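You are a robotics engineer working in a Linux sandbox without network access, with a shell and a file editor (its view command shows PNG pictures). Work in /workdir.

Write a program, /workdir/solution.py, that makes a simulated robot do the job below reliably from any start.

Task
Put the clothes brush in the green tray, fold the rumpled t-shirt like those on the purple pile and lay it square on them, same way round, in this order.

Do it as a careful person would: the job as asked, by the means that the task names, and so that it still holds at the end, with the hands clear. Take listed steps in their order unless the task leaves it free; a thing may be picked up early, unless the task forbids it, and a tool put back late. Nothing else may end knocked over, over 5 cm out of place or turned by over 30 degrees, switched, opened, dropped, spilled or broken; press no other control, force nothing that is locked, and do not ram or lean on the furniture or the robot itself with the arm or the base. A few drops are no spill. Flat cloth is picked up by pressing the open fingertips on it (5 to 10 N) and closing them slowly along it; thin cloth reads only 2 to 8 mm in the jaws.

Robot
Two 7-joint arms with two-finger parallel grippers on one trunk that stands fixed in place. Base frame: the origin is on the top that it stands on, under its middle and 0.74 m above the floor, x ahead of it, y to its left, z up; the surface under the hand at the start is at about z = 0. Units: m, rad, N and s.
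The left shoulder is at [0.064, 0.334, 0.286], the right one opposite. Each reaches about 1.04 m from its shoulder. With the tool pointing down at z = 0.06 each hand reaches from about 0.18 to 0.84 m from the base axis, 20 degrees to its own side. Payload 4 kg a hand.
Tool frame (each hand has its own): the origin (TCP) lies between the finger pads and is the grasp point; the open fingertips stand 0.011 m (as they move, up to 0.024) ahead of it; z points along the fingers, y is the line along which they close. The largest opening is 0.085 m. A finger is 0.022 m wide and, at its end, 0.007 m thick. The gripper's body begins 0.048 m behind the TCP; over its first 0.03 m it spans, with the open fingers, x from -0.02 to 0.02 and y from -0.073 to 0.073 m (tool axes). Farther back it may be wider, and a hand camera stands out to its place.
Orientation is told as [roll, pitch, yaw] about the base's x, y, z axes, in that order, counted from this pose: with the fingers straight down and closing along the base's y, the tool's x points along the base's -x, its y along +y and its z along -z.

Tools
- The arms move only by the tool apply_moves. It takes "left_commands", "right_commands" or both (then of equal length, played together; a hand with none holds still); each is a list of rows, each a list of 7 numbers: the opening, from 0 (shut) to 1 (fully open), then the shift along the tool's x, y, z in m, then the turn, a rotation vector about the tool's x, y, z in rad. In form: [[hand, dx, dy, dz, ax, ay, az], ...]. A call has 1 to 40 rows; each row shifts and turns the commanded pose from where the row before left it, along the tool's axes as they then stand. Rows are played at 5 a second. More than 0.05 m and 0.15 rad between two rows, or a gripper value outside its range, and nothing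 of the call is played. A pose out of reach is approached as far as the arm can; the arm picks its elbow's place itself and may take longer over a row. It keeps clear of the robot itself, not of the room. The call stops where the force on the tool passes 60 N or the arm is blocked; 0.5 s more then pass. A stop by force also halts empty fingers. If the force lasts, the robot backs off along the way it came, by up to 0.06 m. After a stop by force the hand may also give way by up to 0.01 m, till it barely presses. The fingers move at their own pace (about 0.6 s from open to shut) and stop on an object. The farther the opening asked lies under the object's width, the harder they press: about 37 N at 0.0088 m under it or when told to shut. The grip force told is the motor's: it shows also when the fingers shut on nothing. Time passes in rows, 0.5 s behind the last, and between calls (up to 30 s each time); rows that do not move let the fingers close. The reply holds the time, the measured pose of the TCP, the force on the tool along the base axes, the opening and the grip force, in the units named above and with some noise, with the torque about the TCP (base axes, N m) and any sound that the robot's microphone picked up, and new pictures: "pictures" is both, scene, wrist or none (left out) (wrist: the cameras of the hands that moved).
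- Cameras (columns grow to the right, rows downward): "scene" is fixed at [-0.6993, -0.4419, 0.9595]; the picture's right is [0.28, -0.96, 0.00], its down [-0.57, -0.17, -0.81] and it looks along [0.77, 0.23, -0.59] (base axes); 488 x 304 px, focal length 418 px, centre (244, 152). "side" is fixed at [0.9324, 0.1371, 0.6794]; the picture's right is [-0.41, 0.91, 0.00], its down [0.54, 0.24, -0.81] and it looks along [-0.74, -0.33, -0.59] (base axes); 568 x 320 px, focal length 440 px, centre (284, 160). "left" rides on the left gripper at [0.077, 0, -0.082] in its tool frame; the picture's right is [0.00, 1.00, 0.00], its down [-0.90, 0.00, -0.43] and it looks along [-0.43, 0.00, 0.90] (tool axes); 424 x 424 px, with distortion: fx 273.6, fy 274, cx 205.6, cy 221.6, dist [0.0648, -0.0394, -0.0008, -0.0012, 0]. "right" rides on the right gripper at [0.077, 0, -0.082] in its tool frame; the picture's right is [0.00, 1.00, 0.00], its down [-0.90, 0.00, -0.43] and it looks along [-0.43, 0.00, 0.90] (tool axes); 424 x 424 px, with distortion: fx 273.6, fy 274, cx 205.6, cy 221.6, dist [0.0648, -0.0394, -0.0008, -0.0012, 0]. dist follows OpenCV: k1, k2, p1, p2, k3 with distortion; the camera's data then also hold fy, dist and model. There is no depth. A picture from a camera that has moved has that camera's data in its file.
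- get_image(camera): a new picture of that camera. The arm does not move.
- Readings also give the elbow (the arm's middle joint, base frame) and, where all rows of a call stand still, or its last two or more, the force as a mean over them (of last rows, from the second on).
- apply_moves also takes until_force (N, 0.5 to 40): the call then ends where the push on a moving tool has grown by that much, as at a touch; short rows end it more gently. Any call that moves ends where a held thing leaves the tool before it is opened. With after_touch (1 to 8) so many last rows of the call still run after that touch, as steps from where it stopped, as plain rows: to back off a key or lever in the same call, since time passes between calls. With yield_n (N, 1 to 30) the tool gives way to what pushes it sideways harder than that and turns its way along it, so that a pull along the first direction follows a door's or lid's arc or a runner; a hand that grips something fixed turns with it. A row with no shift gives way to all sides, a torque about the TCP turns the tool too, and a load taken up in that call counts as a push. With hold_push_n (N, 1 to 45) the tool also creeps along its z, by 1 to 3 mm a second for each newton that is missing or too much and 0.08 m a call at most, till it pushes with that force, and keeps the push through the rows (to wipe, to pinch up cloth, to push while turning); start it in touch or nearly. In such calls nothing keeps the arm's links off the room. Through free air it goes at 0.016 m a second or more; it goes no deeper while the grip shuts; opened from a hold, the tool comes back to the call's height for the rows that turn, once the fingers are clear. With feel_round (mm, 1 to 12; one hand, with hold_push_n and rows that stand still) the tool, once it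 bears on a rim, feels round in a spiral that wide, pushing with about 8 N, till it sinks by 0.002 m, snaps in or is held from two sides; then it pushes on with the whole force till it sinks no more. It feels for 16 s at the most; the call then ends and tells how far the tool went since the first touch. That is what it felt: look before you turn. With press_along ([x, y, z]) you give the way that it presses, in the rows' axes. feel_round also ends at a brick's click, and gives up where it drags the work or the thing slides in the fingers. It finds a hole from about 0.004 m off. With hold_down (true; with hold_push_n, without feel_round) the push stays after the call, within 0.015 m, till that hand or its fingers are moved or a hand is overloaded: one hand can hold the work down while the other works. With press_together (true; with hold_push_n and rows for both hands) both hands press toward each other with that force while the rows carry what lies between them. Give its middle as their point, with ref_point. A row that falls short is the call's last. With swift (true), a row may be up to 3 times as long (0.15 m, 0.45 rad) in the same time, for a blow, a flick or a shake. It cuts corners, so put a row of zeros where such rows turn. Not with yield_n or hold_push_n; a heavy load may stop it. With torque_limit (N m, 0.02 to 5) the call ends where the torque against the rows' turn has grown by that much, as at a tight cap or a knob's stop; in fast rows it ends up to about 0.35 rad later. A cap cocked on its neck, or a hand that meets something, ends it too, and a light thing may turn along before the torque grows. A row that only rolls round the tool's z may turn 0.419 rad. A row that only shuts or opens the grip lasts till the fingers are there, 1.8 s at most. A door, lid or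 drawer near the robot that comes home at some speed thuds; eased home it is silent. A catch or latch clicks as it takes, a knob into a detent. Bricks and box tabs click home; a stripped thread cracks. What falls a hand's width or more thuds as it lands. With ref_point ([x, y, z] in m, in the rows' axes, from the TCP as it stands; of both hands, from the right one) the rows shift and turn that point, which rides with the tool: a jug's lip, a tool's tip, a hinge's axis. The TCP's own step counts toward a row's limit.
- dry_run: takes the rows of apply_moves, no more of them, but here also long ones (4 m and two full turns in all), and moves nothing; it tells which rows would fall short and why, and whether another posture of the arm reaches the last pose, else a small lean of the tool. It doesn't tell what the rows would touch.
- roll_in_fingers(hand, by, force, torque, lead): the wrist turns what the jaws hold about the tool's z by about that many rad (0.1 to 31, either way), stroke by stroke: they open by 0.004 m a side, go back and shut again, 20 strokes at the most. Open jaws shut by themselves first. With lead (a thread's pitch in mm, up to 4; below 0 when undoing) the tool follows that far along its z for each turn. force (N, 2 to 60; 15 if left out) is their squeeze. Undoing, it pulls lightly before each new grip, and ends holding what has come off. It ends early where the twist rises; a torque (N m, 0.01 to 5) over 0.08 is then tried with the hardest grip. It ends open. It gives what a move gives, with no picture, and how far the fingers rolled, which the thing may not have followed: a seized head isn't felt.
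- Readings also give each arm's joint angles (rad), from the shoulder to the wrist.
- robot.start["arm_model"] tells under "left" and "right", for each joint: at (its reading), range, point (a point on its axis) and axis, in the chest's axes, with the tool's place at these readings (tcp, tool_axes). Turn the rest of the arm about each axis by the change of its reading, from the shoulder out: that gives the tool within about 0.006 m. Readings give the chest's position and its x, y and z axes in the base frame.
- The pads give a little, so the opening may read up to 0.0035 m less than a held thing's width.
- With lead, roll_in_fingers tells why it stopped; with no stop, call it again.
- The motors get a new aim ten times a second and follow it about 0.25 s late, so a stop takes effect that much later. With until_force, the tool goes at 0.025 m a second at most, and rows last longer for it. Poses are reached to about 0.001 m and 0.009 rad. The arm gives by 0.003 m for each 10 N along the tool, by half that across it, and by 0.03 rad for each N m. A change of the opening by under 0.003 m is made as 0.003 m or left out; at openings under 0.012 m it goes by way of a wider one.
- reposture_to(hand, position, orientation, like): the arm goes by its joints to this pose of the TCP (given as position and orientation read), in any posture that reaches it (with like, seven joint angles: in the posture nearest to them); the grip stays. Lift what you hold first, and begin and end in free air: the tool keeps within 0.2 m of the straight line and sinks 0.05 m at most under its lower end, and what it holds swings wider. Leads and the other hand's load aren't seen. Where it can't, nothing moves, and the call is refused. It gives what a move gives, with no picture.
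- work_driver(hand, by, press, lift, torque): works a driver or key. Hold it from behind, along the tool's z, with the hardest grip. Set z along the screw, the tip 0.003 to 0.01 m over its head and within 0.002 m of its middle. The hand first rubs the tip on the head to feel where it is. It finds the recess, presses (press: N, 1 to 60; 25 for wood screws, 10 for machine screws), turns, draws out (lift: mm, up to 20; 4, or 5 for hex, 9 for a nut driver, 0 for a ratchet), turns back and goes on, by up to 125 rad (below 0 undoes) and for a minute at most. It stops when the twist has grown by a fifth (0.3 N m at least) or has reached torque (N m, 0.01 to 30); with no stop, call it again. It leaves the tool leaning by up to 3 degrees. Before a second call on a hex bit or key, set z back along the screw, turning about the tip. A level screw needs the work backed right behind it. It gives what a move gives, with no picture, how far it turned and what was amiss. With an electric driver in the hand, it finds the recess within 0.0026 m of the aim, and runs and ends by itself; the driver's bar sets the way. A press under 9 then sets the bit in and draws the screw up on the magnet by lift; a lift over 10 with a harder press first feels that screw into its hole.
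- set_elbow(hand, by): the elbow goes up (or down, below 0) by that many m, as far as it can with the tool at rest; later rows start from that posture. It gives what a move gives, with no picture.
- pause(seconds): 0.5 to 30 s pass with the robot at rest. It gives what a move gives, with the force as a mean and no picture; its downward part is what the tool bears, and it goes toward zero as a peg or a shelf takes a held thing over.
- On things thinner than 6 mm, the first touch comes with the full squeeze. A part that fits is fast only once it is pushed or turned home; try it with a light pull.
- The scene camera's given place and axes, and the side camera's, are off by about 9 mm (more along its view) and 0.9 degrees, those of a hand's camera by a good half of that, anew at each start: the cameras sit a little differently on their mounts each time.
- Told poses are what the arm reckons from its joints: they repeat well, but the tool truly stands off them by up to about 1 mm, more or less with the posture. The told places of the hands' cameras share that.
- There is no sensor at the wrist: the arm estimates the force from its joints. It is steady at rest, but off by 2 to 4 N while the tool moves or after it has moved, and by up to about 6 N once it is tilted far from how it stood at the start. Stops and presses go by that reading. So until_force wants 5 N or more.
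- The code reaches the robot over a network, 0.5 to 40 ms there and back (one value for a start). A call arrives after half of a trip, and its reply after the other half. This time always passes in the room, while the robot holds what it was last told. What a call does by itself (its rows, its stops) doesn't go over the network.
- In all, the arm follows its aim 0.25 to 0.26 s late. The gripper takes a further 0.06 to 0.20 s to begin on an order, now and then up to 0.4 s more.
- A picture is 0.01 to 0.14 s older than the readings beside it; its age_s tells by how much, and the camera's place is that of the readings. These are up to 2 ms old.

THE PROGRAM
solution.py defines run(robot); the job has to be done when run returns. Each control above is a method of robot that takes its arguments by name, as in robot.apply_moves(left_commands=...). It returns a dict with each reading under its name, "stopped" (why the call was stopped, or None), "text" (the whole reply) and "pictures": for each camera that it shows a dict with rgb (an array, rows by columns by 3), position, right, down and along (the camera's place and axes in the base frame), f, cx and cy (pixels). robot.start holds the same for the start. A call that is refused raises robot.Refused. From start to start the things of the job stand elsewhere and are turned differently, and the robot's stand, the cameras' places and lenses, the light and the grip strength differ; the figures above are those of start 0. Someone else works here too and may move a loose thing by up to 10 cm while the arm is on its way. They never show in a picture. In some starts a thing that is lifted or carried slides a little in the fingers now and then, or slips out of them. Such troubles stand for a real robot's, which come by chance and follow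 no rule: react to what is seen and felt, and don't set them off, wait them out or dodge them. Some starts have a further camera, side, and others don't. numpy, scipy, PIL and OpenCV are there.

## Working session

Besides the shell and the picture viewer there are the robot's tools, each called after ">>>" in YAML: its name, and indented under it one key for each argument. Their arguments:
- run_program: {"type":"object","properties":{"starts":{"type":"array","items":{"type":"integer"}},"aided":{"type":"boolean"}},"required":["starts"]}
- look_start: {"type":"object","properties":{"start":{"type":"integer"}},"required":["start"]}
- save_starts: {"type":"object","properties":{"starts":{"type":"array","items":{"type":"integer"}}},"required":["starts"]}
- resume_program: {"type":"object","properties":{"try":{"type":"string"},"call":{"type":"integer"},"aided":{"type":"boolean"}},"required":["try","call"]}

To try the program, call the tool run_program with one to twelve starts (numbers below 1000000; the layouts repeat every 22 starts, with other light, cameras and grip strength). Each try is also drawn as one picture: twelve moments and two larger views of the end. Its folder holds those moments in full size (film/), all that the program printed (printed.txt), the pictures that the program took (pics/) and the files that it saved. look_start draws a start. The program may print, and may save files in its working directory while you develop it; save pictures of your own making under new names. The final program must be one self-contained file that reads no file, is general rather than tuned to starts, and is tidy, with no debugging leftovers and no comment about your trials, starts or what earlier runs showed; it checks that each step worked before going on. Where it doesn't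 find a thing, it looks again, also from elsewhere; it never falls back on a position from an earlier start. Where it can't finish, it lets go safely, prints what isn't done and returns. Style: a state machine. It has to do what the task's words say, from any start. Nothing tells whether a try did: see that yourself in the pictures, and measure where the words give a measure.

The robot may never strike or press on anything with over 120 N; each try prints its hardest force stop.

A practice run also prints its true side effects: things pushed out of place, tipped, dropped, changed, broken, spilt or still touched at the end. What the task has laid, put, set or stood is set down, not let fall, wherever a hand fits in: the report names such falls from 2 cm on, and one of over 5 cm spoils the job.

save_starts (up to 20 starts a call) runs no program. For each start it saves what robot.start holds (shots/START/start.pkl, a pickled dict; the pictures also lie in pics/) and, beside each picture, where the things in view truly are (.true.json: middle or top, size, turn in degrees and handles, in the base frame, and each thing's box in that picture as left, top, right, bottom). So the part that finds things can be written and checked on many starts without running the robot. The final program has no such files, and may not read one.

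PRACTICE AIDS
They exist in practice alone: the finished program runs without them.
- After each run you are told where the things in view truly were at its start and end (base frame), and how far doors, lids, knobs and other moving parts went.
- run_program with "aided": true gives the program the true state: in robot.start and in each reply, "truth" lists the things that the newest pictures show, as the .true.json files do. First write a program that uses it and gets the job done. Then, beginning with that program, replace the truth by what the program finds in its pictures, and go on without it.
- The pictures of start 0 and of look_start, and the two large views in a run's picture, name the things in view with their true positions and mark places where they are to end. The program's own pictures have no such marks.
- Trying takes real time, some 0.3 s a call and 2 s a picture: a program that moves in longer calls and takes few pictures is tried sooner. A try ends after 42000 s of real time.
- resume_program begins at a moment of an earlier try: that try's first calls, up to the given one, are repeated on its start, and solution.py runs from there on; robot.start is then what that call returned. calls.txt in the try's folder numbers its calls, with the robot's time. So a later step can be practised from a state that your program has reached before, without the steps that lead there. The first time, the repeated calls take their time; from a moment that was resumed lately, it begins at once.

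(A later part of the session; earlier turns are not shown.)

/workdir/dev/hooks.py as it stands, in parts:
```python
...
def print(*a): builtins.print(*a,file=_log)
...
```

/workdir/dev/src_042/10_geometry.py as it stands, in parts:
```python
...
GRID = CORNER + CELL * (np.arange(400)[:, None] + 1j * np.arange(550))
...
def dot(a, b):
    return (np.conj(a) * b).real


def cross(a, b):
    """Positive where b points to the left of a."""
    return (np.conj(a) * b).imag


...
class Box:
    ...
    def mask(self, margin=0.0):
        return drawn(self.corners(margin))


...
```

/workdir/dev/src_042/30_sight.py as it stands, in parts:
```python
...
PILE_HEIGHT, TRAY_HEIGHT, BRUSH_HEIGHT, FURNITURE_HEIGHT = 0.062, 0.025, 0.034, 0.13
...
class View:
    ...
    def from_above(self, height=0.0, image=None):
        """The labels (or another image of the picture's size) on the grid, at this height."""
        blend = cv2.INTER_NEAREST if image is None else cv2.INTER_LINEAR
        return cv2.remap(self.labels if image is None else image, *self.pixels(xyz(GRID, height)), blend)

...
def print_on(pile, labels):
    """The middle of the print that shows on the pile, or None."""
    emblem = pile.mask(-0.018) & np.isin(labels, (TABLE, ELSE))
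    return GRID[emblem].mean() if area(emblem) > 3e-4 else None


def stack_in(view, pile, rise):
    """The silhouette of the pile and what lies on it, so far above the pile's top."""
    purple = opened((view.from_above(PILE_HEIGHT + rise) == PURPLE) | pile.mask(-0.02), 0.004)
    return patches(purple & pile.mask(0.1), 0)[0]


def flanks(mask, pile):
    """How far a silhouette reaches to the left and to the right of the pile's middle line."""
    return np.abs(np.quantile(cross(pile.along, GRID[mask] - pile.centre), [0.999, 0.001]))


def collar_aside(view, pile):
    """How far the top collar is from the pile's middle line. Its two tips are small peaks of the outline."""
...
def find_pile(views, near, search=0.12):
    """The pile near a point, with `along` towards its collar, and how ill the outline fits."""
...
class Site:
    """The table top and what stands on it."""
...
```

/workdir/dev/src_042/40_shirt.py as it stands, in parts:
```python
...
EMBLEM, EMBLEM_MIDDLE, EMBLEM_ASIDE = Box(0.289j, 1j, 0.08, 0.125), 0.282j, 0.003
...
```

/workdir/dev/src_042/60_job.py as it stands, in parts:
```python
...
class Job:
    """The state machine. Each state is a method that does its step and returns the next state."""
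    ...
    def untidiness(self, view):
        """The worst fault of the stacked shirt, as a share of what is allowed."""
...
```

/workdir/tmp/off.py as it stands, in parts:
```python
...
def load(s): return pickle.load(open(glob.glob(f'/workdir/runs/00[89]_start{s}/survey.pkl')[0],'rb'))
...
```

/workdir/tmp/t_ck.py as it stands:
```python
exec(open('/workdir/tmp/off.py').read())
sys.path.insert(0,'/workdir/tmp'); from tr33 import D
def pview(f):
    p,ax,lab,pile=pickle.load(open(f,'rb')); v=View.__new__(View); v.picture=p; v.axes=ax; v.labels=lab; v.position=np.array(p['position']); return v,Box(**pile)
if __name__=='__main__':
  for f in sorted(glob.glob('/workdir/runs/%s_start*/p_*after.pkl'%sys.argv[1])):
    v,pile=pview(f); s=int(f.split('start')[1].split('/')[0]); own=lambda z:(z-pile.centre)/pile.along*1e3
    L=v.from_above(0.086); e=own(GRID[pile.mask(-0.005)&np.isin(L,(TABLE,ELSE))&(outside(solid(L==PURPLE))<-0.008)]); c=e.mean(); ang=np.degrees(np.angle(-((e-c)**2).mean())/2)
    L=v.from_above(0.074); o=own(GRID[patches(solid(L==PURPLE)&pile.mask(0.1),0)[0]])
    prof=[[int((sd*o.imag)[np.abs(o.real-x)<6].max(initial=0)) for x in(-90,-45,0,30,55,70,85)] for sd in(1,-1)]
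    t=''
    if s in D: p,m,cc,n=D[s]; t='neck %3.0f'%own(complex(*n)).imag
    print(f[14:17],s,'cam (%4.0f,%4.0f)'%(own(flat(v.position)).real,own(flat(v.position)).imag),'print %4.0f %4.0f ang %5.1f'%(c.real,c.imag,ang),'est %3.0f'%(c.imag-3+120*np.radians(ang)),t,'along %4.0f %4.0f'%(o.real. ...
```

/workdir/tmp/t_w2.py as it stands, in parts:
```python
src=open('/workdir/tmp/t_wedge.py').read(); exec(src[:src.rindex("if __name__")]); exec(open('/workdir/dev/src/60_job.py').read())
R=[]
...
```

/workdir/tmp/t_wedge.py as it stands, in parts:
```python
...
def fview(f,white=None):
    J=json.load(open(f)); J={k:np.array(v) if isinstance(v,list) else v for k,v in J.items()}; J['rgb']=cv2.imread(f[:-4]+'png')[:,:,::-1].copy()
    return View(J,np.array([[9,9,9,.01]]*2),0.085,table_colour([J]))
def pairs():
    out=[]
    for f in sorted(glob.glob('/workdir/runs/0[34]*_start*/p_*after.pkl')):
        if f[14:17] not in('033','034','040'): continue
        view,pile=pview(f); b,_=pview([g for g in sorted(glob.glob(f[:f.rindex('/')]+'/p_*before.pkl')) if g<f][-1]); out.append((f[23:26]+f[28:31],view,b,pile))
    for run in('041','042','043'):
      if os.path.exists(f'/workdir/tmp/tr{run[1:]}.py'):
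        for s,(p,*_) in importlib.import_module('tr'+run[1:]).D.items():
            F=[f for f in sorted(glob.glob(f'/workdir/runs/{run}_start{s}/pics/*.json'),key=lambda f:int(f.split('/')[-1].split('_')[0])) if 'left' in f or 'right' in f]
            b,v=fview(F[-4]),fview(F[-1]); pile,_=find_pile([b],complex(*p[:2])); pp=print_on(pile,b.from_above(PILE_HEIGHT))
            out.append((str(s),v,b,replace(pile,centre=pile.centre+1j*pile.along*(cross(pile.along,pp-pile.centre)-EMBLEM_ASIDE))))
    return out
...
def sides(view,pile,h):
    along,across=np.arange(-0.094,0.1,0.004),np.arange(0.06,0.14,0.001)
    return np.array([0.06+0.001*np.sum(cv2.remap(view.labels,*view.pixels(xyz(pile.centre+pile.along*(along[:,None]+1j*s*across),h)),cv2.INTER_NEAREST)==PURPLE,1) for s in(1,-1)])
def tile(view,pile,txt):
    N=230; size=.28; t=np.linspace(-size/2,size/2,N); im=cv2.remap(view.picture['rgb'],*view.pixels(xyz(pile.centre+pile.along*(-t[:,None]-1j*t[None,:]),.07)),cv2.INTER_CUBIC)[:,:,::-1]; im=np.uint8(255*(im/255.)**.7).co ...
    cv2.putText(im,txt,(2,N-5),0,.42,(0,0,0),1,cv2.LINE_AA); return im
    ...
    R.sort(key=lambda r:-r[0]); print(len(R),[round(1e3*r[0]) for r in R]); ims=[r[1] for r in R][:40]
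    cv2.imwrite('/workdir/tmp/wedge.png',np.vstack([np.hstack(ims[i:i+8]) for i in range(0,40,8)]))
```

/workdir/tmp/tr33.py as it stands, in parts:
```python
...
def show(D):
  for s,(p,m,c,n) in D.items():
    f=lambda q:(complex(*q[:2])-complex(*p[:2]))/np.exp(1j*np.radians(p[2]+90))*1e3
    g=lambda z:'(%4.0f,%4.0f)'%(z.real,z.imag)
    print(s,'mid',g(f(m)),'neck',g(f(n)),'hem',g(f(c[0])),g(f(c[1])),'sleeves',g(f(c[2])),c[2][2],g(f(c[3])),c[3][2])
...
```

>>> run_program:
  starts: [264,265,268,272,273,274,275,279,281,282,283,285]
  aided: false

```text
start 264: the program ran to its end; ended at 744 s after 305 calls; force stops 0; side effects: none; picture: runs/042_start264/film.png
truly, at the start (base frame, m): clothes brush middle [0.286, -0.508, 0.079], turned -95.0 degrees; green tray top [0.266, 0.164, 0.004], turned -102.0 degrees; small t-shirt middle [0.141, -0.14, 0.026], its own corners (two of the hem, then the upper outer ends) [[0.159, -0.145, 0.001], [0.122, -0.09, 0.001], [0.098, -0.055, 0.005], [0.211, -0.21, 0.001]], the middle of its top edge [0.134, -0.025, 0.001], 24% lying open; folded school t-shirt middle [0.279, -0.516, 0.052], turned -106.0 degrees; folded school t-shirt middle [0.279, -0.527, 0.031], turned -105.0 degrees; folded school t-shirt middle [0.286, -0.521, 0.01], turned -108.0 degrees
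truly, at the end (base frame, m): clothes brush middle [0.269, 0.165, 0.021], turned -103.0 degrees; green tray top [0.266, 0.164, 0.004], turned -102.0 degrees; small t-shirt middle [0.264, -0.513, 0.078], its own corners (two of the hem, then the upper outer ends) [[0.36, -0.522, 0.068], [0.329, -0.547, 0.068], [0.307, -0.55, 0.097], [0.309, -0.496, 0.071]], the middle of its top edge [0.38, -0.534, 0.064], 25% lying open; folded school t-shirt middle [0.279, -0.515, 0.052], turned -106.0 degrees; folded school t-shirt middle [0.279, -0.527, 0.031], turned -105.0 degrees
take_brush: stopped in row 4 (right hand): the held thing left the tool; the commanded pose is now the measured one
Done.

start 265: the program ran to its end; ended at 542 s after 216 calls; force stops 0; side effects: none; picture: runs/042_start265/film.png
truly, at the start (base frame, m): clothes brush middle [0.241, 0.004, 0.079], turned -51.0 degrees; green tray top [0.254, 0.539, 0.004], turned -76.0 degrees; small t-shirt middle [0.262, 0.221, 0.026], its own corners (two of the hem, then the upper outer ends) [[0.278, 0.209, 0.001], [0.262, 0.274, 0.001], [0.251, 0.315, 0.005], [0.305, 0.13, 0.001]], the middle of its top edge [0.296, 0.33, 0.001], 24% lying open; folded school t-shirt middle [0.242, -0.006, 0.052], turned -63.0 degrees; folded school t-shirt middle [0.247, -0.015, 0.031], turned -61.0 degrees; green tray middle [0.254, 0.539, 0.013], turned -76.0 degrees; folded school t-shirt middle [0.25, -0.007, 0.01], turned -64.0 degrees; laundry tray middle [0.51, 0.85, 0.03], turned 0.0 degrees
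truly, at the end (base frame, m): clothes brush middle [0.254, 0.539, 0.021], turned -75.0 degrees; green tray top [0.254, 0.539, 0.004], turned -76.0 degrees; small t-shirt middle [0.228, -0.013, 0.076], its own corners (two of the hem, then the upper outer ends) [[0.312, 0.043, 0.073], [0.332, -0.01, 0.073], [0.289, -0.035, 0.087], [0.258, 0.016, 0.076]], the middle of its top edge [0.322, 0.047, 0.066], 25% lying open
Done.

start 268: the program ran to its end; ended at 741 s after 298 calls; force stops 0; side effects: none; picture: runs/042_start268/film.png
truly, at the start (base frame, m): clothes brush middle [0.664, 0.391, 0.079], turned 36.0 degrees; green tray top [0.207, -0.101, 0.004], turned 48.0 degrees; small t-shirt middle [0.432, 0.203, 0.026], its own corners (two of the hem, then the upper outer ends) [[0.429, 0.221, 0.001], [0.394, 0.165, 0.001], [0.372, 0.129, 0.005], [0.467, 0.295, 0.001]], the middle of its top edge [0.33, 0.15, 0.001], 24% lying open; green tray middle [0.207, -0.101, 0.013], turned 48.0 degrees
truly, at the end (base frame, m): clothes brush middle [0.21, -0.098, 0.021], turned -131.0 degrees; green tray top [0.207, -0.101, 0.004], turned 48.0 degrees; small t-shirt middle [0.681, 0.38, 0.075], its own corners (two of the hem, then the upper outer ends) [[0.62, 0.456, 0.07], [0.673, 0.49, 0.064], [0.706, 0.438, 0.082], [0.667, 0.421, 0.08]], the middle of its top edge [0.623, 0.479, 0.064], 24% lying open
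Spreading the shirt again: the side folds are off
draw_out: stopped in row 9 (right hand): the held thing left the tool; the commanded pose is now the measured one
Done.

start 272: the program ran to its end; ended at 1274 s after 513 calls; force stops 0; side effects: none; picture: runs/042_start272/film.png
truly, at the start (base frame, m): clothes brush middle [0.527, 0.424, 0.079], turned 27.0 degrees; green tray top [0.171, -0.115, 0.004], turned 54.0 degrees; small t-shirt middle [0.395, 0.218, 0.026], its own corners (two of the hem, then the upper outer ends) [[0.394, 0.237, 0.001], [0.355, 0.183, 0.001], [0.331, 0.148, 0.005], [0.436, 0.308, 0.001]], the middle of its top edge [0.29, 0.171, 0.001], 24% lying open; folded school t-shirt middle [0.537, 0.422, 0.052], turned 15.0 degrees; folded school t-shirt middle [0.541, 0.423, 0.031], turned 16.0 degrees; folded school t-shirt middle [0.534, 0.427, 0.01], turned 14.0 degrees; green tray middle [0.171, -0.115, 0.013], turned 54.0 degrees
truly, at the end (base frame, m): clothes brush middle [0.17, -0.115, 0.021], turned -127.0 degrees; green tray top [0.17, -0.117, 0.004], turned 53.0 degrees; small t-shirt middle [0.536, 0.41, 0.076], its own corners (two of the hem, then the upper outer ends) [[0.466, 0.492, 0.069], [0.532, 0.51, 0.076], [0.54, 0.452, 0.081], [0.512, 0.45, 0.077]], the middle of its top edge [0.492, 0.51, 0.064], 27% lying open
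The shirt does not lie neatly on the pile.
Done.

start 273: the program ran to its end; ended at 554 s after 219 calls; force stops 0; side effects: none; picture: runs/042_start273/film.png
truly, at the start (base frame, m): clothes brush middle [0.57, 0.369, 0.079], turned 64.0 degrees; green tray top [0.219, -0.15, 0.004], turned 42.0 degrees; small t-shirt middle [0.418, 0.246, 0.026], its own corners (two of the hem, then the upper outer ends) [[0.413, 0.264, 0.001], [0.388, 0.202, 0.001], [0.373, 0.163, 0.005], [0.434, 0.343, 0.001]], the middle of its top edge [0.328, 0.175, 0.001], 24% lying open; folded school t-shirt middle [0.579, 0.373, 0.052], turned 52.0 degrees; green tray middle [0.219, -0.15, 0.013], turned 42.0 degrees; folded school t-shirt middle [0.575, 0.378, 0.031], turned 53.0 degrees; folded school t-shirt middle [0.568, 0.378, 0.01], turned 50.0 degrees
truly, at the end (base frame, m): clothes brush middle [0.22, -0.149, 0.021], turned 41.0 degrees; green tray top [0.219, -0.15, 0.004], turned 42.0 degrees; small t-shirt middle [0.59, 0.372, 0.077], its own corners (two of the hem, then the upper outer ends) [[0.495, 0.421, 0.064], [0.534, 0.442, 0.072], [0.513, 0.365, 0.075], [0.571, 0.398, 0.08]], the middle of its top edge [0.494, 0.442, 0.064], 24% lying open
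Done.

start 274: the program ran to its end; ended at 870 s after 367 calls; force stops 0; side effects: none; picture: runs/042_start274/film.png
truly, at the start (base frame, m): clothes brush middle [0.185, -0.535, 0.079], turned -64.0 degrees; green tray top [0.238, 0.073, 0.004], turned -50.0 degrees; small t-shirt middle [0.182, -0.176, 0.026], its own corners (two of the hem, then the upper outer ends) [[0.2, -0.182, 0.001], [0.164, -0.125, 0.001], [0.142, -0.09, 0.005], [0.249, -0.248, 0.001]], the middle of its top edge [0.179, -0.061, 0.001], 24% lying open; folded school t-shirt middle [0.183, -0.544, 0.052], turned -76.0 degrees; folded school t-shirt middle [0.19, -0.547, 0.031], turned -75.0 degrees; folded school t-shirt middle [0.194, -0.538, 0.01], turned -78.0 degrees; green tray middle [0.238, 0.073, 0.013], turned -50.0 degrees
truly, at the end (base frame, m): clothes brush middle [0.24, 0.075, 0.021], turned -50.0 degrees; green tray top [0.238, 0.073, 0.004], turned -50.0 degrees; small t-shirt middle [0.171, -0.543, 0.077], its own corners (two of the hem, then the upper outer ends) [[0.244, -0.48, 0.067], [0.247, -0.536, 0.074], [0.22, -0.536, 0.075], [0.167, -0.492, 0.091]], the middle of its top edge [0.288, -0.517, 0.064], 26% lying open; folded school t-shirt middle [0.183, -0.544, 0.052], turned -76.0 degrees; folded school t-shirt middle [0.19, -0.547, 0.031], turned -75.0 degrees
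spread: the cloth is not in the fingers
spread: stopped in row 7 (left hand): the held thing left the tool; the commanded pose is now the measured one
Done.

start 275: the program ran to its end; ended at 991 s after 404 calls; force stops 0; side effects: none; picture: runs/042_start275/film.png
truly, at the start (base frame, m): clothes brush middle [0.249, -0.117, 0.079], turned 130.0 degrees; green tray top [0.721, -0.533, 0.004], turned 146.0 degrees; small t-shirt middle [0.494, -0.289, 0.026], its own corners (two of the hem, then the upper outer ends) [[0.477, -0.297, 0.001], [0.542, -0.314, 0.001], [0.583, -0.324, 0.005], [0.395, -0.284, 0.001]], the middle of its top edge [0.576, -0.37, 0.001], 24% lying open; folded school t-shirt middle [0.249, -0.107, 0.052], turned 119.0 degrees; folded school t-shirt middle [0.241, -0.1, 0.031], turned 120.0 degrees; folded school t-shirt middle [0.24, -0.109, 0.01], turned 117.0 degrees; green tray middle [0.721, -0.533, 0.013], turned 146.0 degrees
truly, at the end (base frame, m): clothes brush middle [0.723, -0.531, 0.021], turned -33.0 degrees; green tray top [0.721, -0.533, 0.004], turned 146.0 degrees; small t-shirt middle [0.257, -0.106, 0.077], its own corners (two of the hem, then the upper outer ends) [[0.19, -0.169, 0.064], [0.182, -0.132, 0.066], [0.215, -0.127, 0.083], [0.203, -0.083, 0.073]], the middle of its top edge [0.158, -0.173, 0.065], 25% lying open
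Spreading the shirt again: the first side fold is off
Done.

start 279: the program ran to its end; ended at 1542 s after 621 calls; force stops 0; side effects: none; picture: runs/042_start279/film.png
truly, at the start (base frame, m): clothes brush middle [0.678, 0.387, 0.079], turned 50.0 degrees; green tray top [0.209, -0.172, 0.004], turned 51.0 degrees; small t-shirt middle [0.347, 0.197, 0.026], its own corners (two of the hem, then the upper outer ends) [[0.342, 0.215, 0.001], [0.316, 0.154, 0.001], [0.299, 0.115, 0.005], [0.368, 0.294, 0.001]], the middle of its top edge [0.255, 0.129, 0.001], 24% lying open; folded school t-shirt middle [0.687, 0.389, 0.052], turned 38.0 degrees; folded school t-shirt middle [0.694, 0.399, 0.031], turned 39.0 degrees; folded school t-shirt middle [0.688, 0.401, 0.01], turned 36.0 degrees; green tray middle [0.209, -0.172, 0.013], turned 51.0 degrees
truly, at the end (base frame, m): clothes brush middle [0.213, -0.173, 0.021], turned 51.0 degrees; green tray top [0.209, -0.172, 0.004], turned 51.0 degrees; small t-shirt middle [0.695, 0.382, 0.075], its own corners (two of the hem, then the upper outer ends) [[0.596, 0.427, 0.066], [0.679, 0.47, 0.071], [0.672, 0.42, 0.067], [0.653, 0.38, 0.081]], the middle of its top edge [0.632, 0.486, 0.064], 27% lying open
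The shirt does not lie neatly on the pile.
The shirt does not lie neatly on the pile.
take_off: stopped in row 3 (left hand): the held thing left the tool; the commanded pose is now the measured one
Done.

start 281: the program ran to its end; ended at 1291 s after 525 calls; force stops 0; side effects: none; picture: runs/042_start281/film.png
truly, at the start (base frame, m): clothes brush middle [0.559, 0.403, 0.079], turned 90.0 degrees; green tray top [0.171, -0.116, 0.004], turned 82.0 degrees; small t-shirt middle [0.335, 0.061, 0.026], its own corners (two of the hem, then the upper outer ends) [[0.329, 0.079, 0.001], [0.305, 0.017, 0.001], [0.29, -0.023, 0.005], [0.352, 0.158, 0.001]], the middle of its top edge [0.245, -0.01, 0.001], 24% lying open; folded school t-shirt middle [0.565, 0.411, 0.052], turned 78.0 degrees; folded school t-shirt middle [0.567, 0.42, 0.031], turned 79.0 degrees; folded school t-shirt middle [0.56, 0.416, 0.01], turned 77.0 degrees; green tray middle [0.171, -0.116, 0.013], turned 82.0 degrees
truly, at the end (base frame, m): clothes brush middle [0.173, -0.117, 0.021], turned -97.0 degrees; green tray top [0.171, -0.116, 0.004], turned 82.0 degrees; small t-shirt middle [0.573, 0.411, 0.077], its own corners (two of the hem, then the upper outer ends) [[0.471, 0.386, 0.07], [0.492, 0.428, 0.075], [0.523, 0.46, 0.085], [0.53, 0.408, 0.08]], the middle of its top edge [0.459, 0.425, 0.064], 25% lying open
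Spreading the shirt again: the first side fold is off
The shirt does not lie neatly on the pile.
Spreading the shirt again: the side folds are off
Done.

start 282: the program ran to its end; ended at 859 s after 369 calls; force stops 0; side effects: none; picture: runs/042_start282/film.png
truly, at the start (base frame, m): clothes brush middle [0.282, -0.409, 0.079], turned -111.0 degrees; green tray top [0.203, 0.131, 0.004], turned -58.0 degrees; small t-shirt middle [0.192, -0.116, 0.026], its own corners (two of the hem, then the upper outer ends) [[0.206, -0.128, 0.001], [0.196, -0.062, 0.001], [0.189, -0.021, 0.005], [0.225, -0.209, 0.001]], the middle of its top edge [0.235, -0.009, 0.001], 24% lying open; folded school t-shirt middle [0.273, -0.414, 0.052], turned -123.0 degrees; folded school t-shirt middle [0.27, -0.418, 0.031], turned -122.0 degrees; folded school t-shirt middle [0.278, -0.416, 0.01], turned -125.0 degrees
truly, at the end (base frame, m): clothes brush middle [0.203, 0.133, 0.021], turned -59.0 degrees; green tray top [0.203, 0.131, 0.004], turned -58.0 degrees; small t-shirt middle [0.265, -0.414, 0.076], its own corners (two of the hem, then the upper outer ends) [[0.338, -0.447, 0.066], [0.336, -0.479, 0.07], [0.27, -0.428, 0.092], [0.289, -0.435, 0.075]], the middle of its top edge [0.366, -0.472, 0.064], 26% lying open; folded school t-shirt middle [0.273, -0.414, 0.052], turned -123.0 degrees
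Spreading the shirt again: the side folds are off
Done.

start 283: the program ran to its end; ended at 573 s after 237 calls; force stops 0; side effects: none; picture: runs/042_start283/film.png
truly, at the start (base frame, m): clothes brush middle [0.23, 0.033, 0.079], turned -101.0 degrees; green tray top [0.199, 0.634, 0.004], turned -51.0 degrees; small t-shirt middle [0.238, 0.399, 0.026], its own corners (two of the hem, then the upper outer ends) [[0.257, 0.398, 0.001], [0.209, 0.444, 0.001], [0.179, 0.473, 0.005], [0.321, 0.345, 0.001]], the middle of its top edge [0.208, 0.509, 0.001], 24% lying open; folded school t-shirt middle [0.222, 0.026, 0.052], turned -113.0 degrees; folded school t-shirt middle [0.221, 0.02, 0.031], turned -112.0 degrees; green tray middle [0.199, 0.634, 0.013], turned -51.0 degrees; folded school t-shirt middle [0.229, 0.025, 0.01], turned -114.0 degrees; laundry tray middle [0.51, 0.95, 0.03], turned 0.0 degrees
truly, at the end (base frame, m): clothes brush middle [0.204, 0.635, 0.021], turned -51.0 degrees; green tray top [0.199, 0.634, 0.004], turned -51.0 degrees; small t-shirt middle [0.216, 0.037, 0.078], its own corners (two of the hem, then the upper outer ends) [[0.297, 0.018, 0.071], [0.283, 0.011, 0.069], [0.26, 0.002, 0.082], [0.265, 0.066, 0.091]], the middle of its top edge [0.331, -0.015, 0.064], 26% lying open
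Done.

start 285: the program ran to its end; ended at 1316 s after 564 calls; force stops 0; side effects: none; picture: runs/042_start285/film.png
truly, at the start (base frame, m): clothes brush middle [0.506, 0.49, 0.079], turned 63.0 degrees; green tray top [0.136, -0.151, 0.004], turned 66.0 degrees; small t-shirt middle [0.375, 0.237, 0.026], its own corners (two of the hem, then the upper outer ends) [[0.367, 0.254, 0.001], [0.351, 0.19, 0.001], [0.342, 0.148, 0.005], [0.379, 0.336, 0.001]], the middle of its top edge [0.295, 0.155, 0.001], 24% lying open; folded school t-shirt middle [0.514, 0.494, 0.052], turned 51.0 degrees; folded school t-shirt middle [0.511, 0.499, 0.031], turned 52.0 degrees; folded school t-shirt middle [0.504, 0.499, 0.01], turned 50.0 degrees; green tray middle [0.136, -0.151, 0.013], turned 66.0 degrees
truly, at the end (base frame, m): clothes brush middle [0.138, -0.148, 0.021], turned 67.0 degrees; green tray top [0.136, -0.151, 0.004], turned 66.0 degrees; small t-shirt middle [0.515, 0.48, 0.077], its own corners (two of the hem, then the upper outer ends) [[0.414, 0.516, 0.067], [0.457, 0.55, 0.071], [0.497, 0.518, 0.08], [0.488, 0.467, 0.094]], the middle of its top edge [0.42, 0.543, 0.064], 25% lying open
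The shirt does not lie neatly on the pile.
Spreading the shirt again: the side folds are off
Done.
```

```bash
cd /workdir; cmp solution.py dev/final_042.py && echo same; cat > tmp/tr42.py <<'E'
import sys; sys.path.insert(0,'/workdir/tmp')
from tr33 import show
D={264:((0.279,-0.515,-106),(0.264,-0.513,0.078),[[0.36,-0.522,0.068],[0.329,-0.547,0.068],[0.307,-0.55,0.097],[0.309,-0.496,0.071]],[0.38,-0.534]),
265:((0.242,-0.006,-63),(0.228,-0.013,0.076),[[0.312,0.043,0.073],[0.332,-0.01,0.073],[0.289,-0.035,0.087],[0.258,0.016,0.076]],[0.322,0.047]),
268:((0.674,0.391,25),(0.681,0.38,0.075),[[0.62,0.456,0.07],[0.673,0.49,0.064],[0.706,0.438,0.082],[0.667,0.421,0.08]],[0.623,0.479]),
272:((0.537,0.422,15),(0.536,0.41,0.076),[[0.466,0.492,0.069],[0.532,0.51,0.076],[0.54,0.452,0.081],[0.512,0.45,0.077]],[0.492,0.51]),
273:((0.579,0.373,52),(0.59,0.372,0.077),[[0.495,0.421,0.064],[0.534,0.442,0.072],[0.513,0.365,0.075],[0.571,0.398,0.08]],[0.494,0.442]),
274:((0.183,-0.544,-76),(0.171,-0.543,0.077),[[0.244,-0.48,0.067],[0.247,-0.536,0.074],[0.22,-0.536,0.075],[0.167,-0.492,0.091]],[0.288,-0.517]),
275:((0.249,-0.107,119),(0.257,-0.106,0.077),[[0.19,-0.169,0.064],[0.182,-0.132,0.066],[0.215,-0.127,0.083],[0.203,-0.083,0.073]],[0.158,-0.173]),
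279:((0.687,0.389,38),(0.695,0.382,0.075),[[0.596,0.427,0.066],[0.679,0.47,0.071],[0.672,0.42,0.067],[0.653,0.38,0.081]],[0.632,0.486]),
281:((0.565,0.411,78),(0.573,0.411,0.077),[[0.471,0.386,0.07],[0.492,0.428,0.075],[0.523,0.46,0.085],[0.53,0.408,0.08]],[0.459,0.425]),
282:((0.273,-0.414,-123),(0.265,-0.414,0.076),[[0.338,-0.447,0.066],[0.336,-0.479,0.07],[0.27,-0.428,0.092],[0.289,-0.435,0.075]],[0.366,-0.472]),
283:((0.222,0.026,-113),(0.216,0.037,0.078),[[0.297,0.018,0.071],[0.283,0.011,0.069],[0.26,0.002,0.082],[0.265,0.066,0.091]],[0.331,-0.015]),
285:((0.514,0.494,51),(0.515,0.48,0.077),[[0.414,0.516,0.067],[0.457,0.55,0.071],[0.497,0.518,0.08],[0.488,0.467,0.094]],[0.42,0.543])}
if __name__=='__main__': show(D)
E
python3 tmp/tr42.py; python3 tmp/endview.py 042 tr42
```

```text
same
264 mid ( -15,  -2) neck ( 102,  10) hem (  80,  16) (  57, -17) sleeves (  37, -26) 0.097 (  24,  27) 0.071
265 mid ( -16,   0) neck (  95,  11) hem (  85,  12) (  78, -44) sleeves (  29, -47) 0.087 (  24,  12) 0.076
268 mid ( -13,  -2) neck ( 101,   9) hem (  82,  21) (  90, -41) sleeves (  29, -49) 0.082 (  30,  -6) 0.08
272 mid ( -11,   4) neck (  97,  21) hem (  86,  50) (  86, -18) sleeves (  28, -11) 0.081 (  34,  17) 0.077
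273 mid (  -9,  -6) neck ( 109,  -2) hem (  96,  14) (  78, -27) sleeves (  47,  47) 0.075 (  22, -15) 0.08
274 mid ( -11,   4) neck ( 108,   1) hem (  75,  47) (  64,  -8) sleeves (  38,  -1) 0.075 (  -3,  54) 0.091
275 mid (  -7,   3) neck ( 112,  14) hem (  82,  26) (  71, -11) sleeves (  39,   1) 0.083 (  29, -43) 0.073
279 mid ( -10,  -2) neck ( 110, -16) hem (  86,  48) (  69, -44) sleeves (  34,  -7) 0.067 (  14,  32) 0.081
281 mid (  -8,  -2) neck ( 107,   8) hem (  87,  44) (  75,  -1) sleeves (  51, -39) 0.085 (  34,  10) 0.08
282 mid (  -7,  -4) neck ( 110,   2) hem (  72,   8) (  88, -20) sleeves (   5, -13) 0.092 (  25,  -9) 0.075
283 mid ( -10,   8) neck ( 116,   5) hem (  72,  22) (  62,  10) sleeves (  44,  -7) 0.082 (  24,  54) 0.091
285 mid ( -10,  10) neck ( 104,  21) hem (  92,  46) (  80,  -8) sleeves (  28,  -8) 0.08 (   3,  37) 0.094
```

View /workdir/tmp/end042.png

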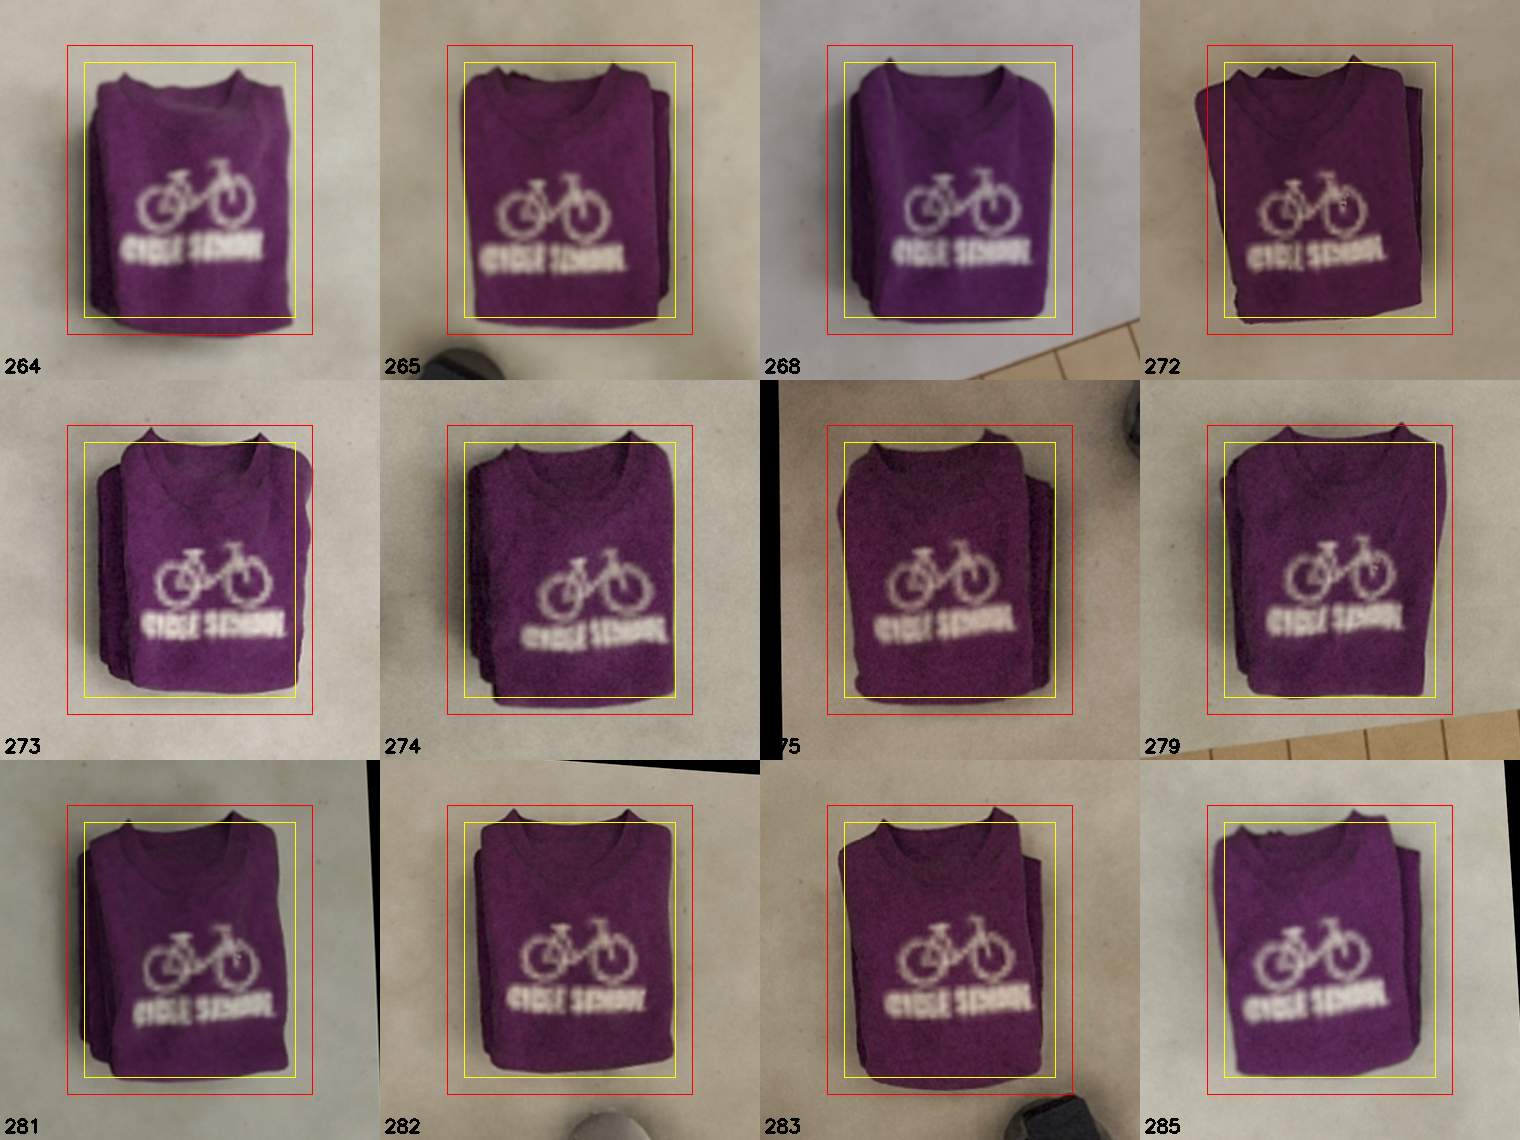

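```bash
cd /workdir; python3 tmp/ba.py 042 tr42 272 285 273; cat > tmp/t_meas.py <<'E'
src=open('/workdir/tmp/t_wedge.py').read(); exec(src[:src.rindex("if __name__")])
for n,v,b,pile in pairs():
    if '_' in n or int(n)<int(sys.argv[1]): continue
    A,B=sides(v,pile,PILE_HEIGHT+.006),sides(b,pile,PILE_HEIGHT-.003); A=ndimage.median_filter(A,(1,3)); g=A.max(1)-np.quantile(B,.75,axis=1)
    e=lambda m:np.quantile(dot(pile.along,GRID[m]-pile.centre),[.002,.998]); ea,eb=e(stack_in(v,pile,.008)),e(stack_in(b,pile,-.003)&pile.mask(.02))
    print(n,'beyond pile L/R',np.round(1e3*g),'ends fold/collar',np.round(1e3*(ea-eb)*[-1,1]),'length',round(1e3*np.ptp(ea)),'pile',round(1e3*np.ptp(eb)),'moved %.3f'%np.linalg.norm(v.position-b.position))
E
python3 tmp/t_meas.py 264; sed -n 25,60p runs/042_start264/calls.txt | tr '\n' ';'; ls runs/042_start264/pics/*.png | sed -n 14,30p | xargs -n1 basename | tr '\n' ' '
```

```text
264 beyond pile L/R [ 1. -1.] ends fold/collar [11.  8.] length 226 pile 207 moved 0.001
265 beyond pile L/R [ 5. -1.] ends fold/collar [11.  0.] length 225 pile 213 moved 0.001
268 beyond pile L/R [2. 1.] ends fold/collar [11.  4.] length 223 pile 209 moved 0.001
272 beyond pile L/R [21.  1.] ends fold/collar [12.  2.] length 225 pile 211 moved 0.001
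273 beyond pile L/R [-16.  10.] ends fold/collar [ 6. 11.] length 224 pile 208 moved 0.000
274 beyond pile L/R [2. 3.] ends fold/collar [12. 11.] length 234 pile 211 moved 0.000
275 beyond pile L/R [9. 1.] ends fold/collar [ 6. 19.] length 234 pile 209 moved 0.000
279 beyond pile L/R [ 6. 18.] ends fold/collar [11. 11.] length 235 pile 212 moved 0.001
281 beyond pile L/R [2. 3.] ends fold/collar [ 9. 11.] length 229 pile 209 moved 0.001
282 beyond pile L/R [0. 2.] ends fold/collar [ 5. 13.] length 225 pile 207 moved 0.000
283 beyond pile L/R [ 8. -1.] ends fold/collar [10. 21.] length 239 pile 209 moved 0.000
285 beyond pile L/R [11. -1.] ends fold/collar [ 9. 12.] length 227 pile 206 moved 0.001
25 52.4 s get_image;26 54.9 s reposture_to;27 55.6 s apply_moves;28 55.6 s get_image;29 55.7 s get_image;30 61.2 s reposture_to;31 64.6 s reposture_to;32 65.4 s apply_moves;33 65.4 s get_image;34 67.9 s reposture_to;35 71.3 s reposture_to;36 74.6 s reposture_to;37 75.6 s apply_moves;38 75.6 s get_image;39 76.9 s apply_moves;40 79.0 s apply_moves;41 80.6 s apply_moves;42 82.0 s apply_moves;43 83.1 s apply_moves;44 85.6 s reposture_to;45 89.1 s reposture_to;46 92.6 s reposture_to;47 93.5 s apply_moves;48 93.6 s get_image;49 96.1 s reposture_to;50 99.5 s reposture_to;51 102.9 s reposture_to;52 103.8 s apply_moves;53 103.9 s get_image;54 105.0 s apply_moves;55 107.2 s apply_moves;56 108.3 s apply_moves;57 109.6 s apply_moves;58 113.2 s reposture_to;59 116.8 s reposture_to;60 117.6 s apply_moves;031_right.png 034_left.png 035_right.png 040_left.png 047_right.png 059_left.png 066_right.png 077_right.png 086_right.png 094_left.png 098_left.png 111_left.png 115_left.png 128_left.png 132_left.png 133_right.png 150_left.png 
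```

View /workdir/tmp/ba.png

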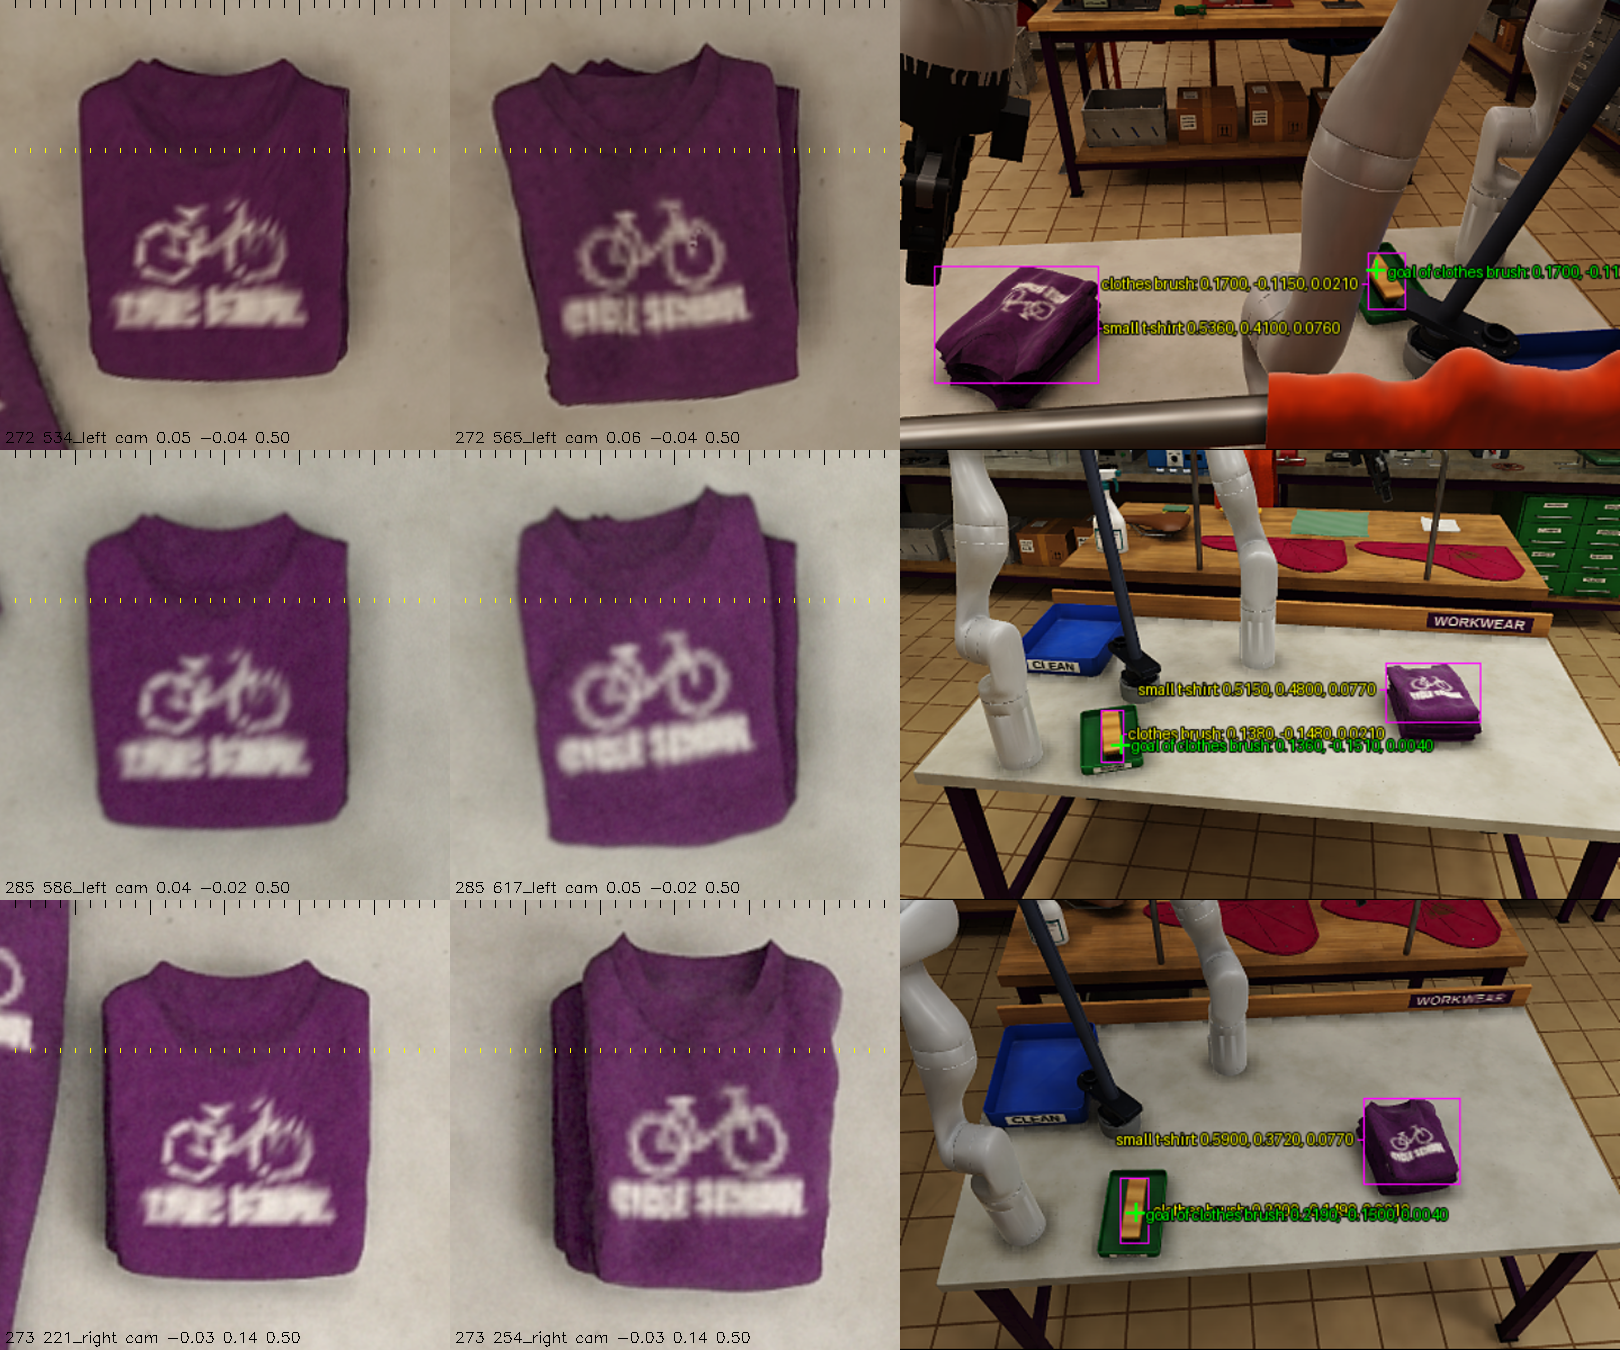

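```bash
cd /workdir; for d in dev/src_*; do echo $d $(grep -h "^CHEST" $d/*.py | cut -c1-50); done; grep -n "PILE_" dev/src/30_sight.py | head -4; python3 - <<'E'
import json
for s in (0,5):
  for t in json.load(open(f'/workdir/shots/{s}/pics/000_scene.true.json'))['things']:
    if 'shirt' in t['name']: print({k:v for k,v in t.items() if k!='box'})
E
```

```text
dev/src_031 CHEST, CHEST_SPAN = 0.224, 0.1 # from the collar
dev/src_032 CHEST, CHEST_SPAN = 0.224, 0.1 # from the collar
dev/src_033 CHEST, CHEST_SPAN = 0.224, 0.1 # from the collar
dev/src_034 CHEST, CHEST_SPAN = 0.224, 0.1 # from the collar
dev/src_040 CHEST, CHEST_SPAN = 0.224, 0.104 # from the colla
dev/src_041 CHEST, CHEST_SPAN = 0.224, 0.104 # from the colla
dev/src_042 CHEST, CHEST_SPAN = 0.224, 0.104 # from the colla
dev/src_old1
dev/src_old2
dev/src_old3 CHEST = 0.224 # from the collar to the cross fold
dev/src_old4 CHEST, CHEST_SPAN = 0.224, 0.1 # from the collar
5:PILE_HEIGHT, TRAY_HEIGHT, BRUSH_HEIGHT, FURNITURE_HEIGHT = 0.062, 0.025, 0.034, 0.13
6:PILE_LENGTH, PILE_WIDTH, TRAY_LENGTH, TRAY_WIDTH = 0.229, 0.189, 0.212, 0.132
8:PILE_OUTLINE = np.array([-0.11, -0.107 - 0.083j, 0.09 - 0.09j, 0.109 - 0.049j, 0.098, 0.109 + 0.049j, 0.09 + 0.09j,
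249:    purple = opened((view.from_above(PILE_HEIGHT + rise) == PURPLE) | pile.mask(-0.02), 0.004)
{'name': 'small t-shirt', 'centre': [0.141, -0.14, 0.026], 'corners': [[0.028, -0.11, 0.006], [0.083, -0.222, 0.031], [0.245, -0.225, 0.007], [0.169, -0.029, 0.008]], 'top_z': 0.073, 'own_corners': [[0.159, -0.145, 0.001], [0.122, -0.09, 0.001], [0.098, -0.055, 0.005], [0.211, -0.21, 0.001]], 'lies_open': 0.24, 'neck': [0.134, -0.025, 0.001]}
{'name': 'folded school t-shirt', 'centre': [0.279, -0.516, 0.052], 'size': [0.189, 0.229, 0.021], 'yaw': -106.0, 'tilt': 0, 'foot_top_z': [0.042, 0.062]}
{'name': 'folded school t-shirt', 'centre': [0.279, -0.527, 0.031], 'size': [0.189, 0.229, 0.021], 'yaw': -105.0, 'tilt': 0, 'foot_top_z': [0.018, 0.043]}
{'name': 'folded school t-shirt', 'centre': [0.286, -0.521, 0.01], 'size': [0.189, 0.229, 0.021], 'yaw': -108.0, 'tilt': 0, 'foot_top_z': [-0.002, 0.022]}
{'name': 'small t-shirt', 'centre': [0.475, 0.169, 0.026], 'corners': [[0.549, 0.079, 0.005], [0.573, 0.194, 0.023], [0.441, 0.299, 0.007], [0.387, 0.095, 0.008]], 'top_z': 0.073, 'own_corners': [[0.463, 0.184, 0.001], [0.461, 0.117, 0.001], [0.46, 0.075, 0.005], [0.459, 0.267, 0.001]], 'lies_open': 0.24, 'neck': [0.413, 0.072, 0.001]}
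{'name': 'folded school t-shirt', 'centre': [0.551, 0.422, 0.052], 'size': [0.189, 0.229, 0.021], 'yaw': 42.0, 'tilt': 0, 'foot_top_z': [0.042, 0.062]}
{'name': 'folded school t-shirt', 'centre': [0.555, 0.43, 0.031], 'size': [0.189, 0.229, 0.021], 'yaw': 43.0, 'tilt': 0, 'foot_top_z': [0.018, 0.043]}
{'name': 'folded school t-shirt', 'centre': [0.549, 0.431, 0.01], 'size': [0.189, 0.229, 0.021], 'yaw': 40.0, 'tilt': 0, 'foot_top_z': [-0.002, 0.022]}
```

```bash
cd /workdir; cat > tmp/t_all.py <<'E'
src=open('/workdir/tmp/t_wedge.py').read(); exec(src[:src.rindex("if __name__")]); exec(open('/workdir/dev/src/60_job.py').read())
run=sys.argv[1]; ims=[]
for s,(p,*_) in importlib.import_module('tr'+run[1:]).D.items():
    F=[f for f in sorted(glob.glob(f'/workdir/runs/{run}_start{s}/pics/*.json'),key=lambda f:int(f.split('/')[-1].split('_')[0])) if 'left' in f or 'right' in f]
    P=np.array([json.load(open(f))['position'] for f in F]); K=[k for k in range(len(F)-3) if abs(P[k,2]-.5)<.01 and np.linalg.norm(P[k]-P[k+3])<.004]
    for k in K:
        b,v=fview(F[k]),fview(F[k+3]); pile,_=find_pile([b],complex(*p[:2])); pp=print_on(pile,b.from_above(PILE_HEIGHT)); pile=replace(pile,centre=pile.centre+1j*pile.along*(cross(pile.along,pp-pile.centre)-EMBLEM_ASIDE))
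        j=Job.__new__(Job); j.site=Site(); j.site.pile=pile; j.pile_mask=stack_in(b,pile,.004)&pile.mask(.03); j.pile_print=pp
        c=collar_aside(v,pile); g=flanks(stack_in(v,pile,.012),pile)-flanks(j.pile_mask,pile)-[c/2,-c/2]; sh=(print_on(pile,v.from_above(PILE_HEIGHT+.024))-pp)/pile.along
        t='%s j%.0f c%.0f s%.0f f%.2f'%(s,1e3*g.max(),1e3*c,1e3*sh.real,j.untidiness(v)); print(t,'yaw err %.1f'%np.degrees(np.angle(pile.along/np.exp(1j*np.radians(p[2]+90)))))
        if len(K)>1: ims.append(tile(v,pile,t))
ims+=[0*ims[0]]*(-len(ims)%6); cv2.imwrite('/workdir/tmp/wedge.png',np.vstack([np.hstack(ims[i:i+6]) for i in range(0,len(ims),6)]))
E
python3 tmp/t_all.py 042
```

```text
264 j5 c12 s17 f0.59 yaw err -0.5
265 j2 c6 s3 f0.30 yaw err 1.6
268 j5 c8 s8 f0.48 yaw err -0.4
272 j9 c-16 s9 f0.80 yaw err 0.4
272 j12 c24 s4 f1.12 yaw err -0.7
273 j8 c-2 s1 f0.77 yaw err -0.2
274 j3 c0 s10 f0.67 yaw err -0.2
275 j6 c12 s15 f0.58 yaw err 0.4
279 j12 c12 s17 f1.13 yaw err 0.3
279 j16 c18 s8 f1.41 yaw err -0.2
279 j10 c-14 s16 f0.94 yaw err -0.4
281 j9 c-14 s22 f0.82 yaw err 0.0
281 j3 c0 s14 f0.64 yaw err 0.6
282 j2 c2 s9 f0.72 yaw err 0.2
283 j3 c4 s21 f0.60 yaw err 1.0
285 j28 c-4 s3 f2.53 yaw err 1.2
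285 j8 c20 s13 f0.87 yaw err 1.0
```

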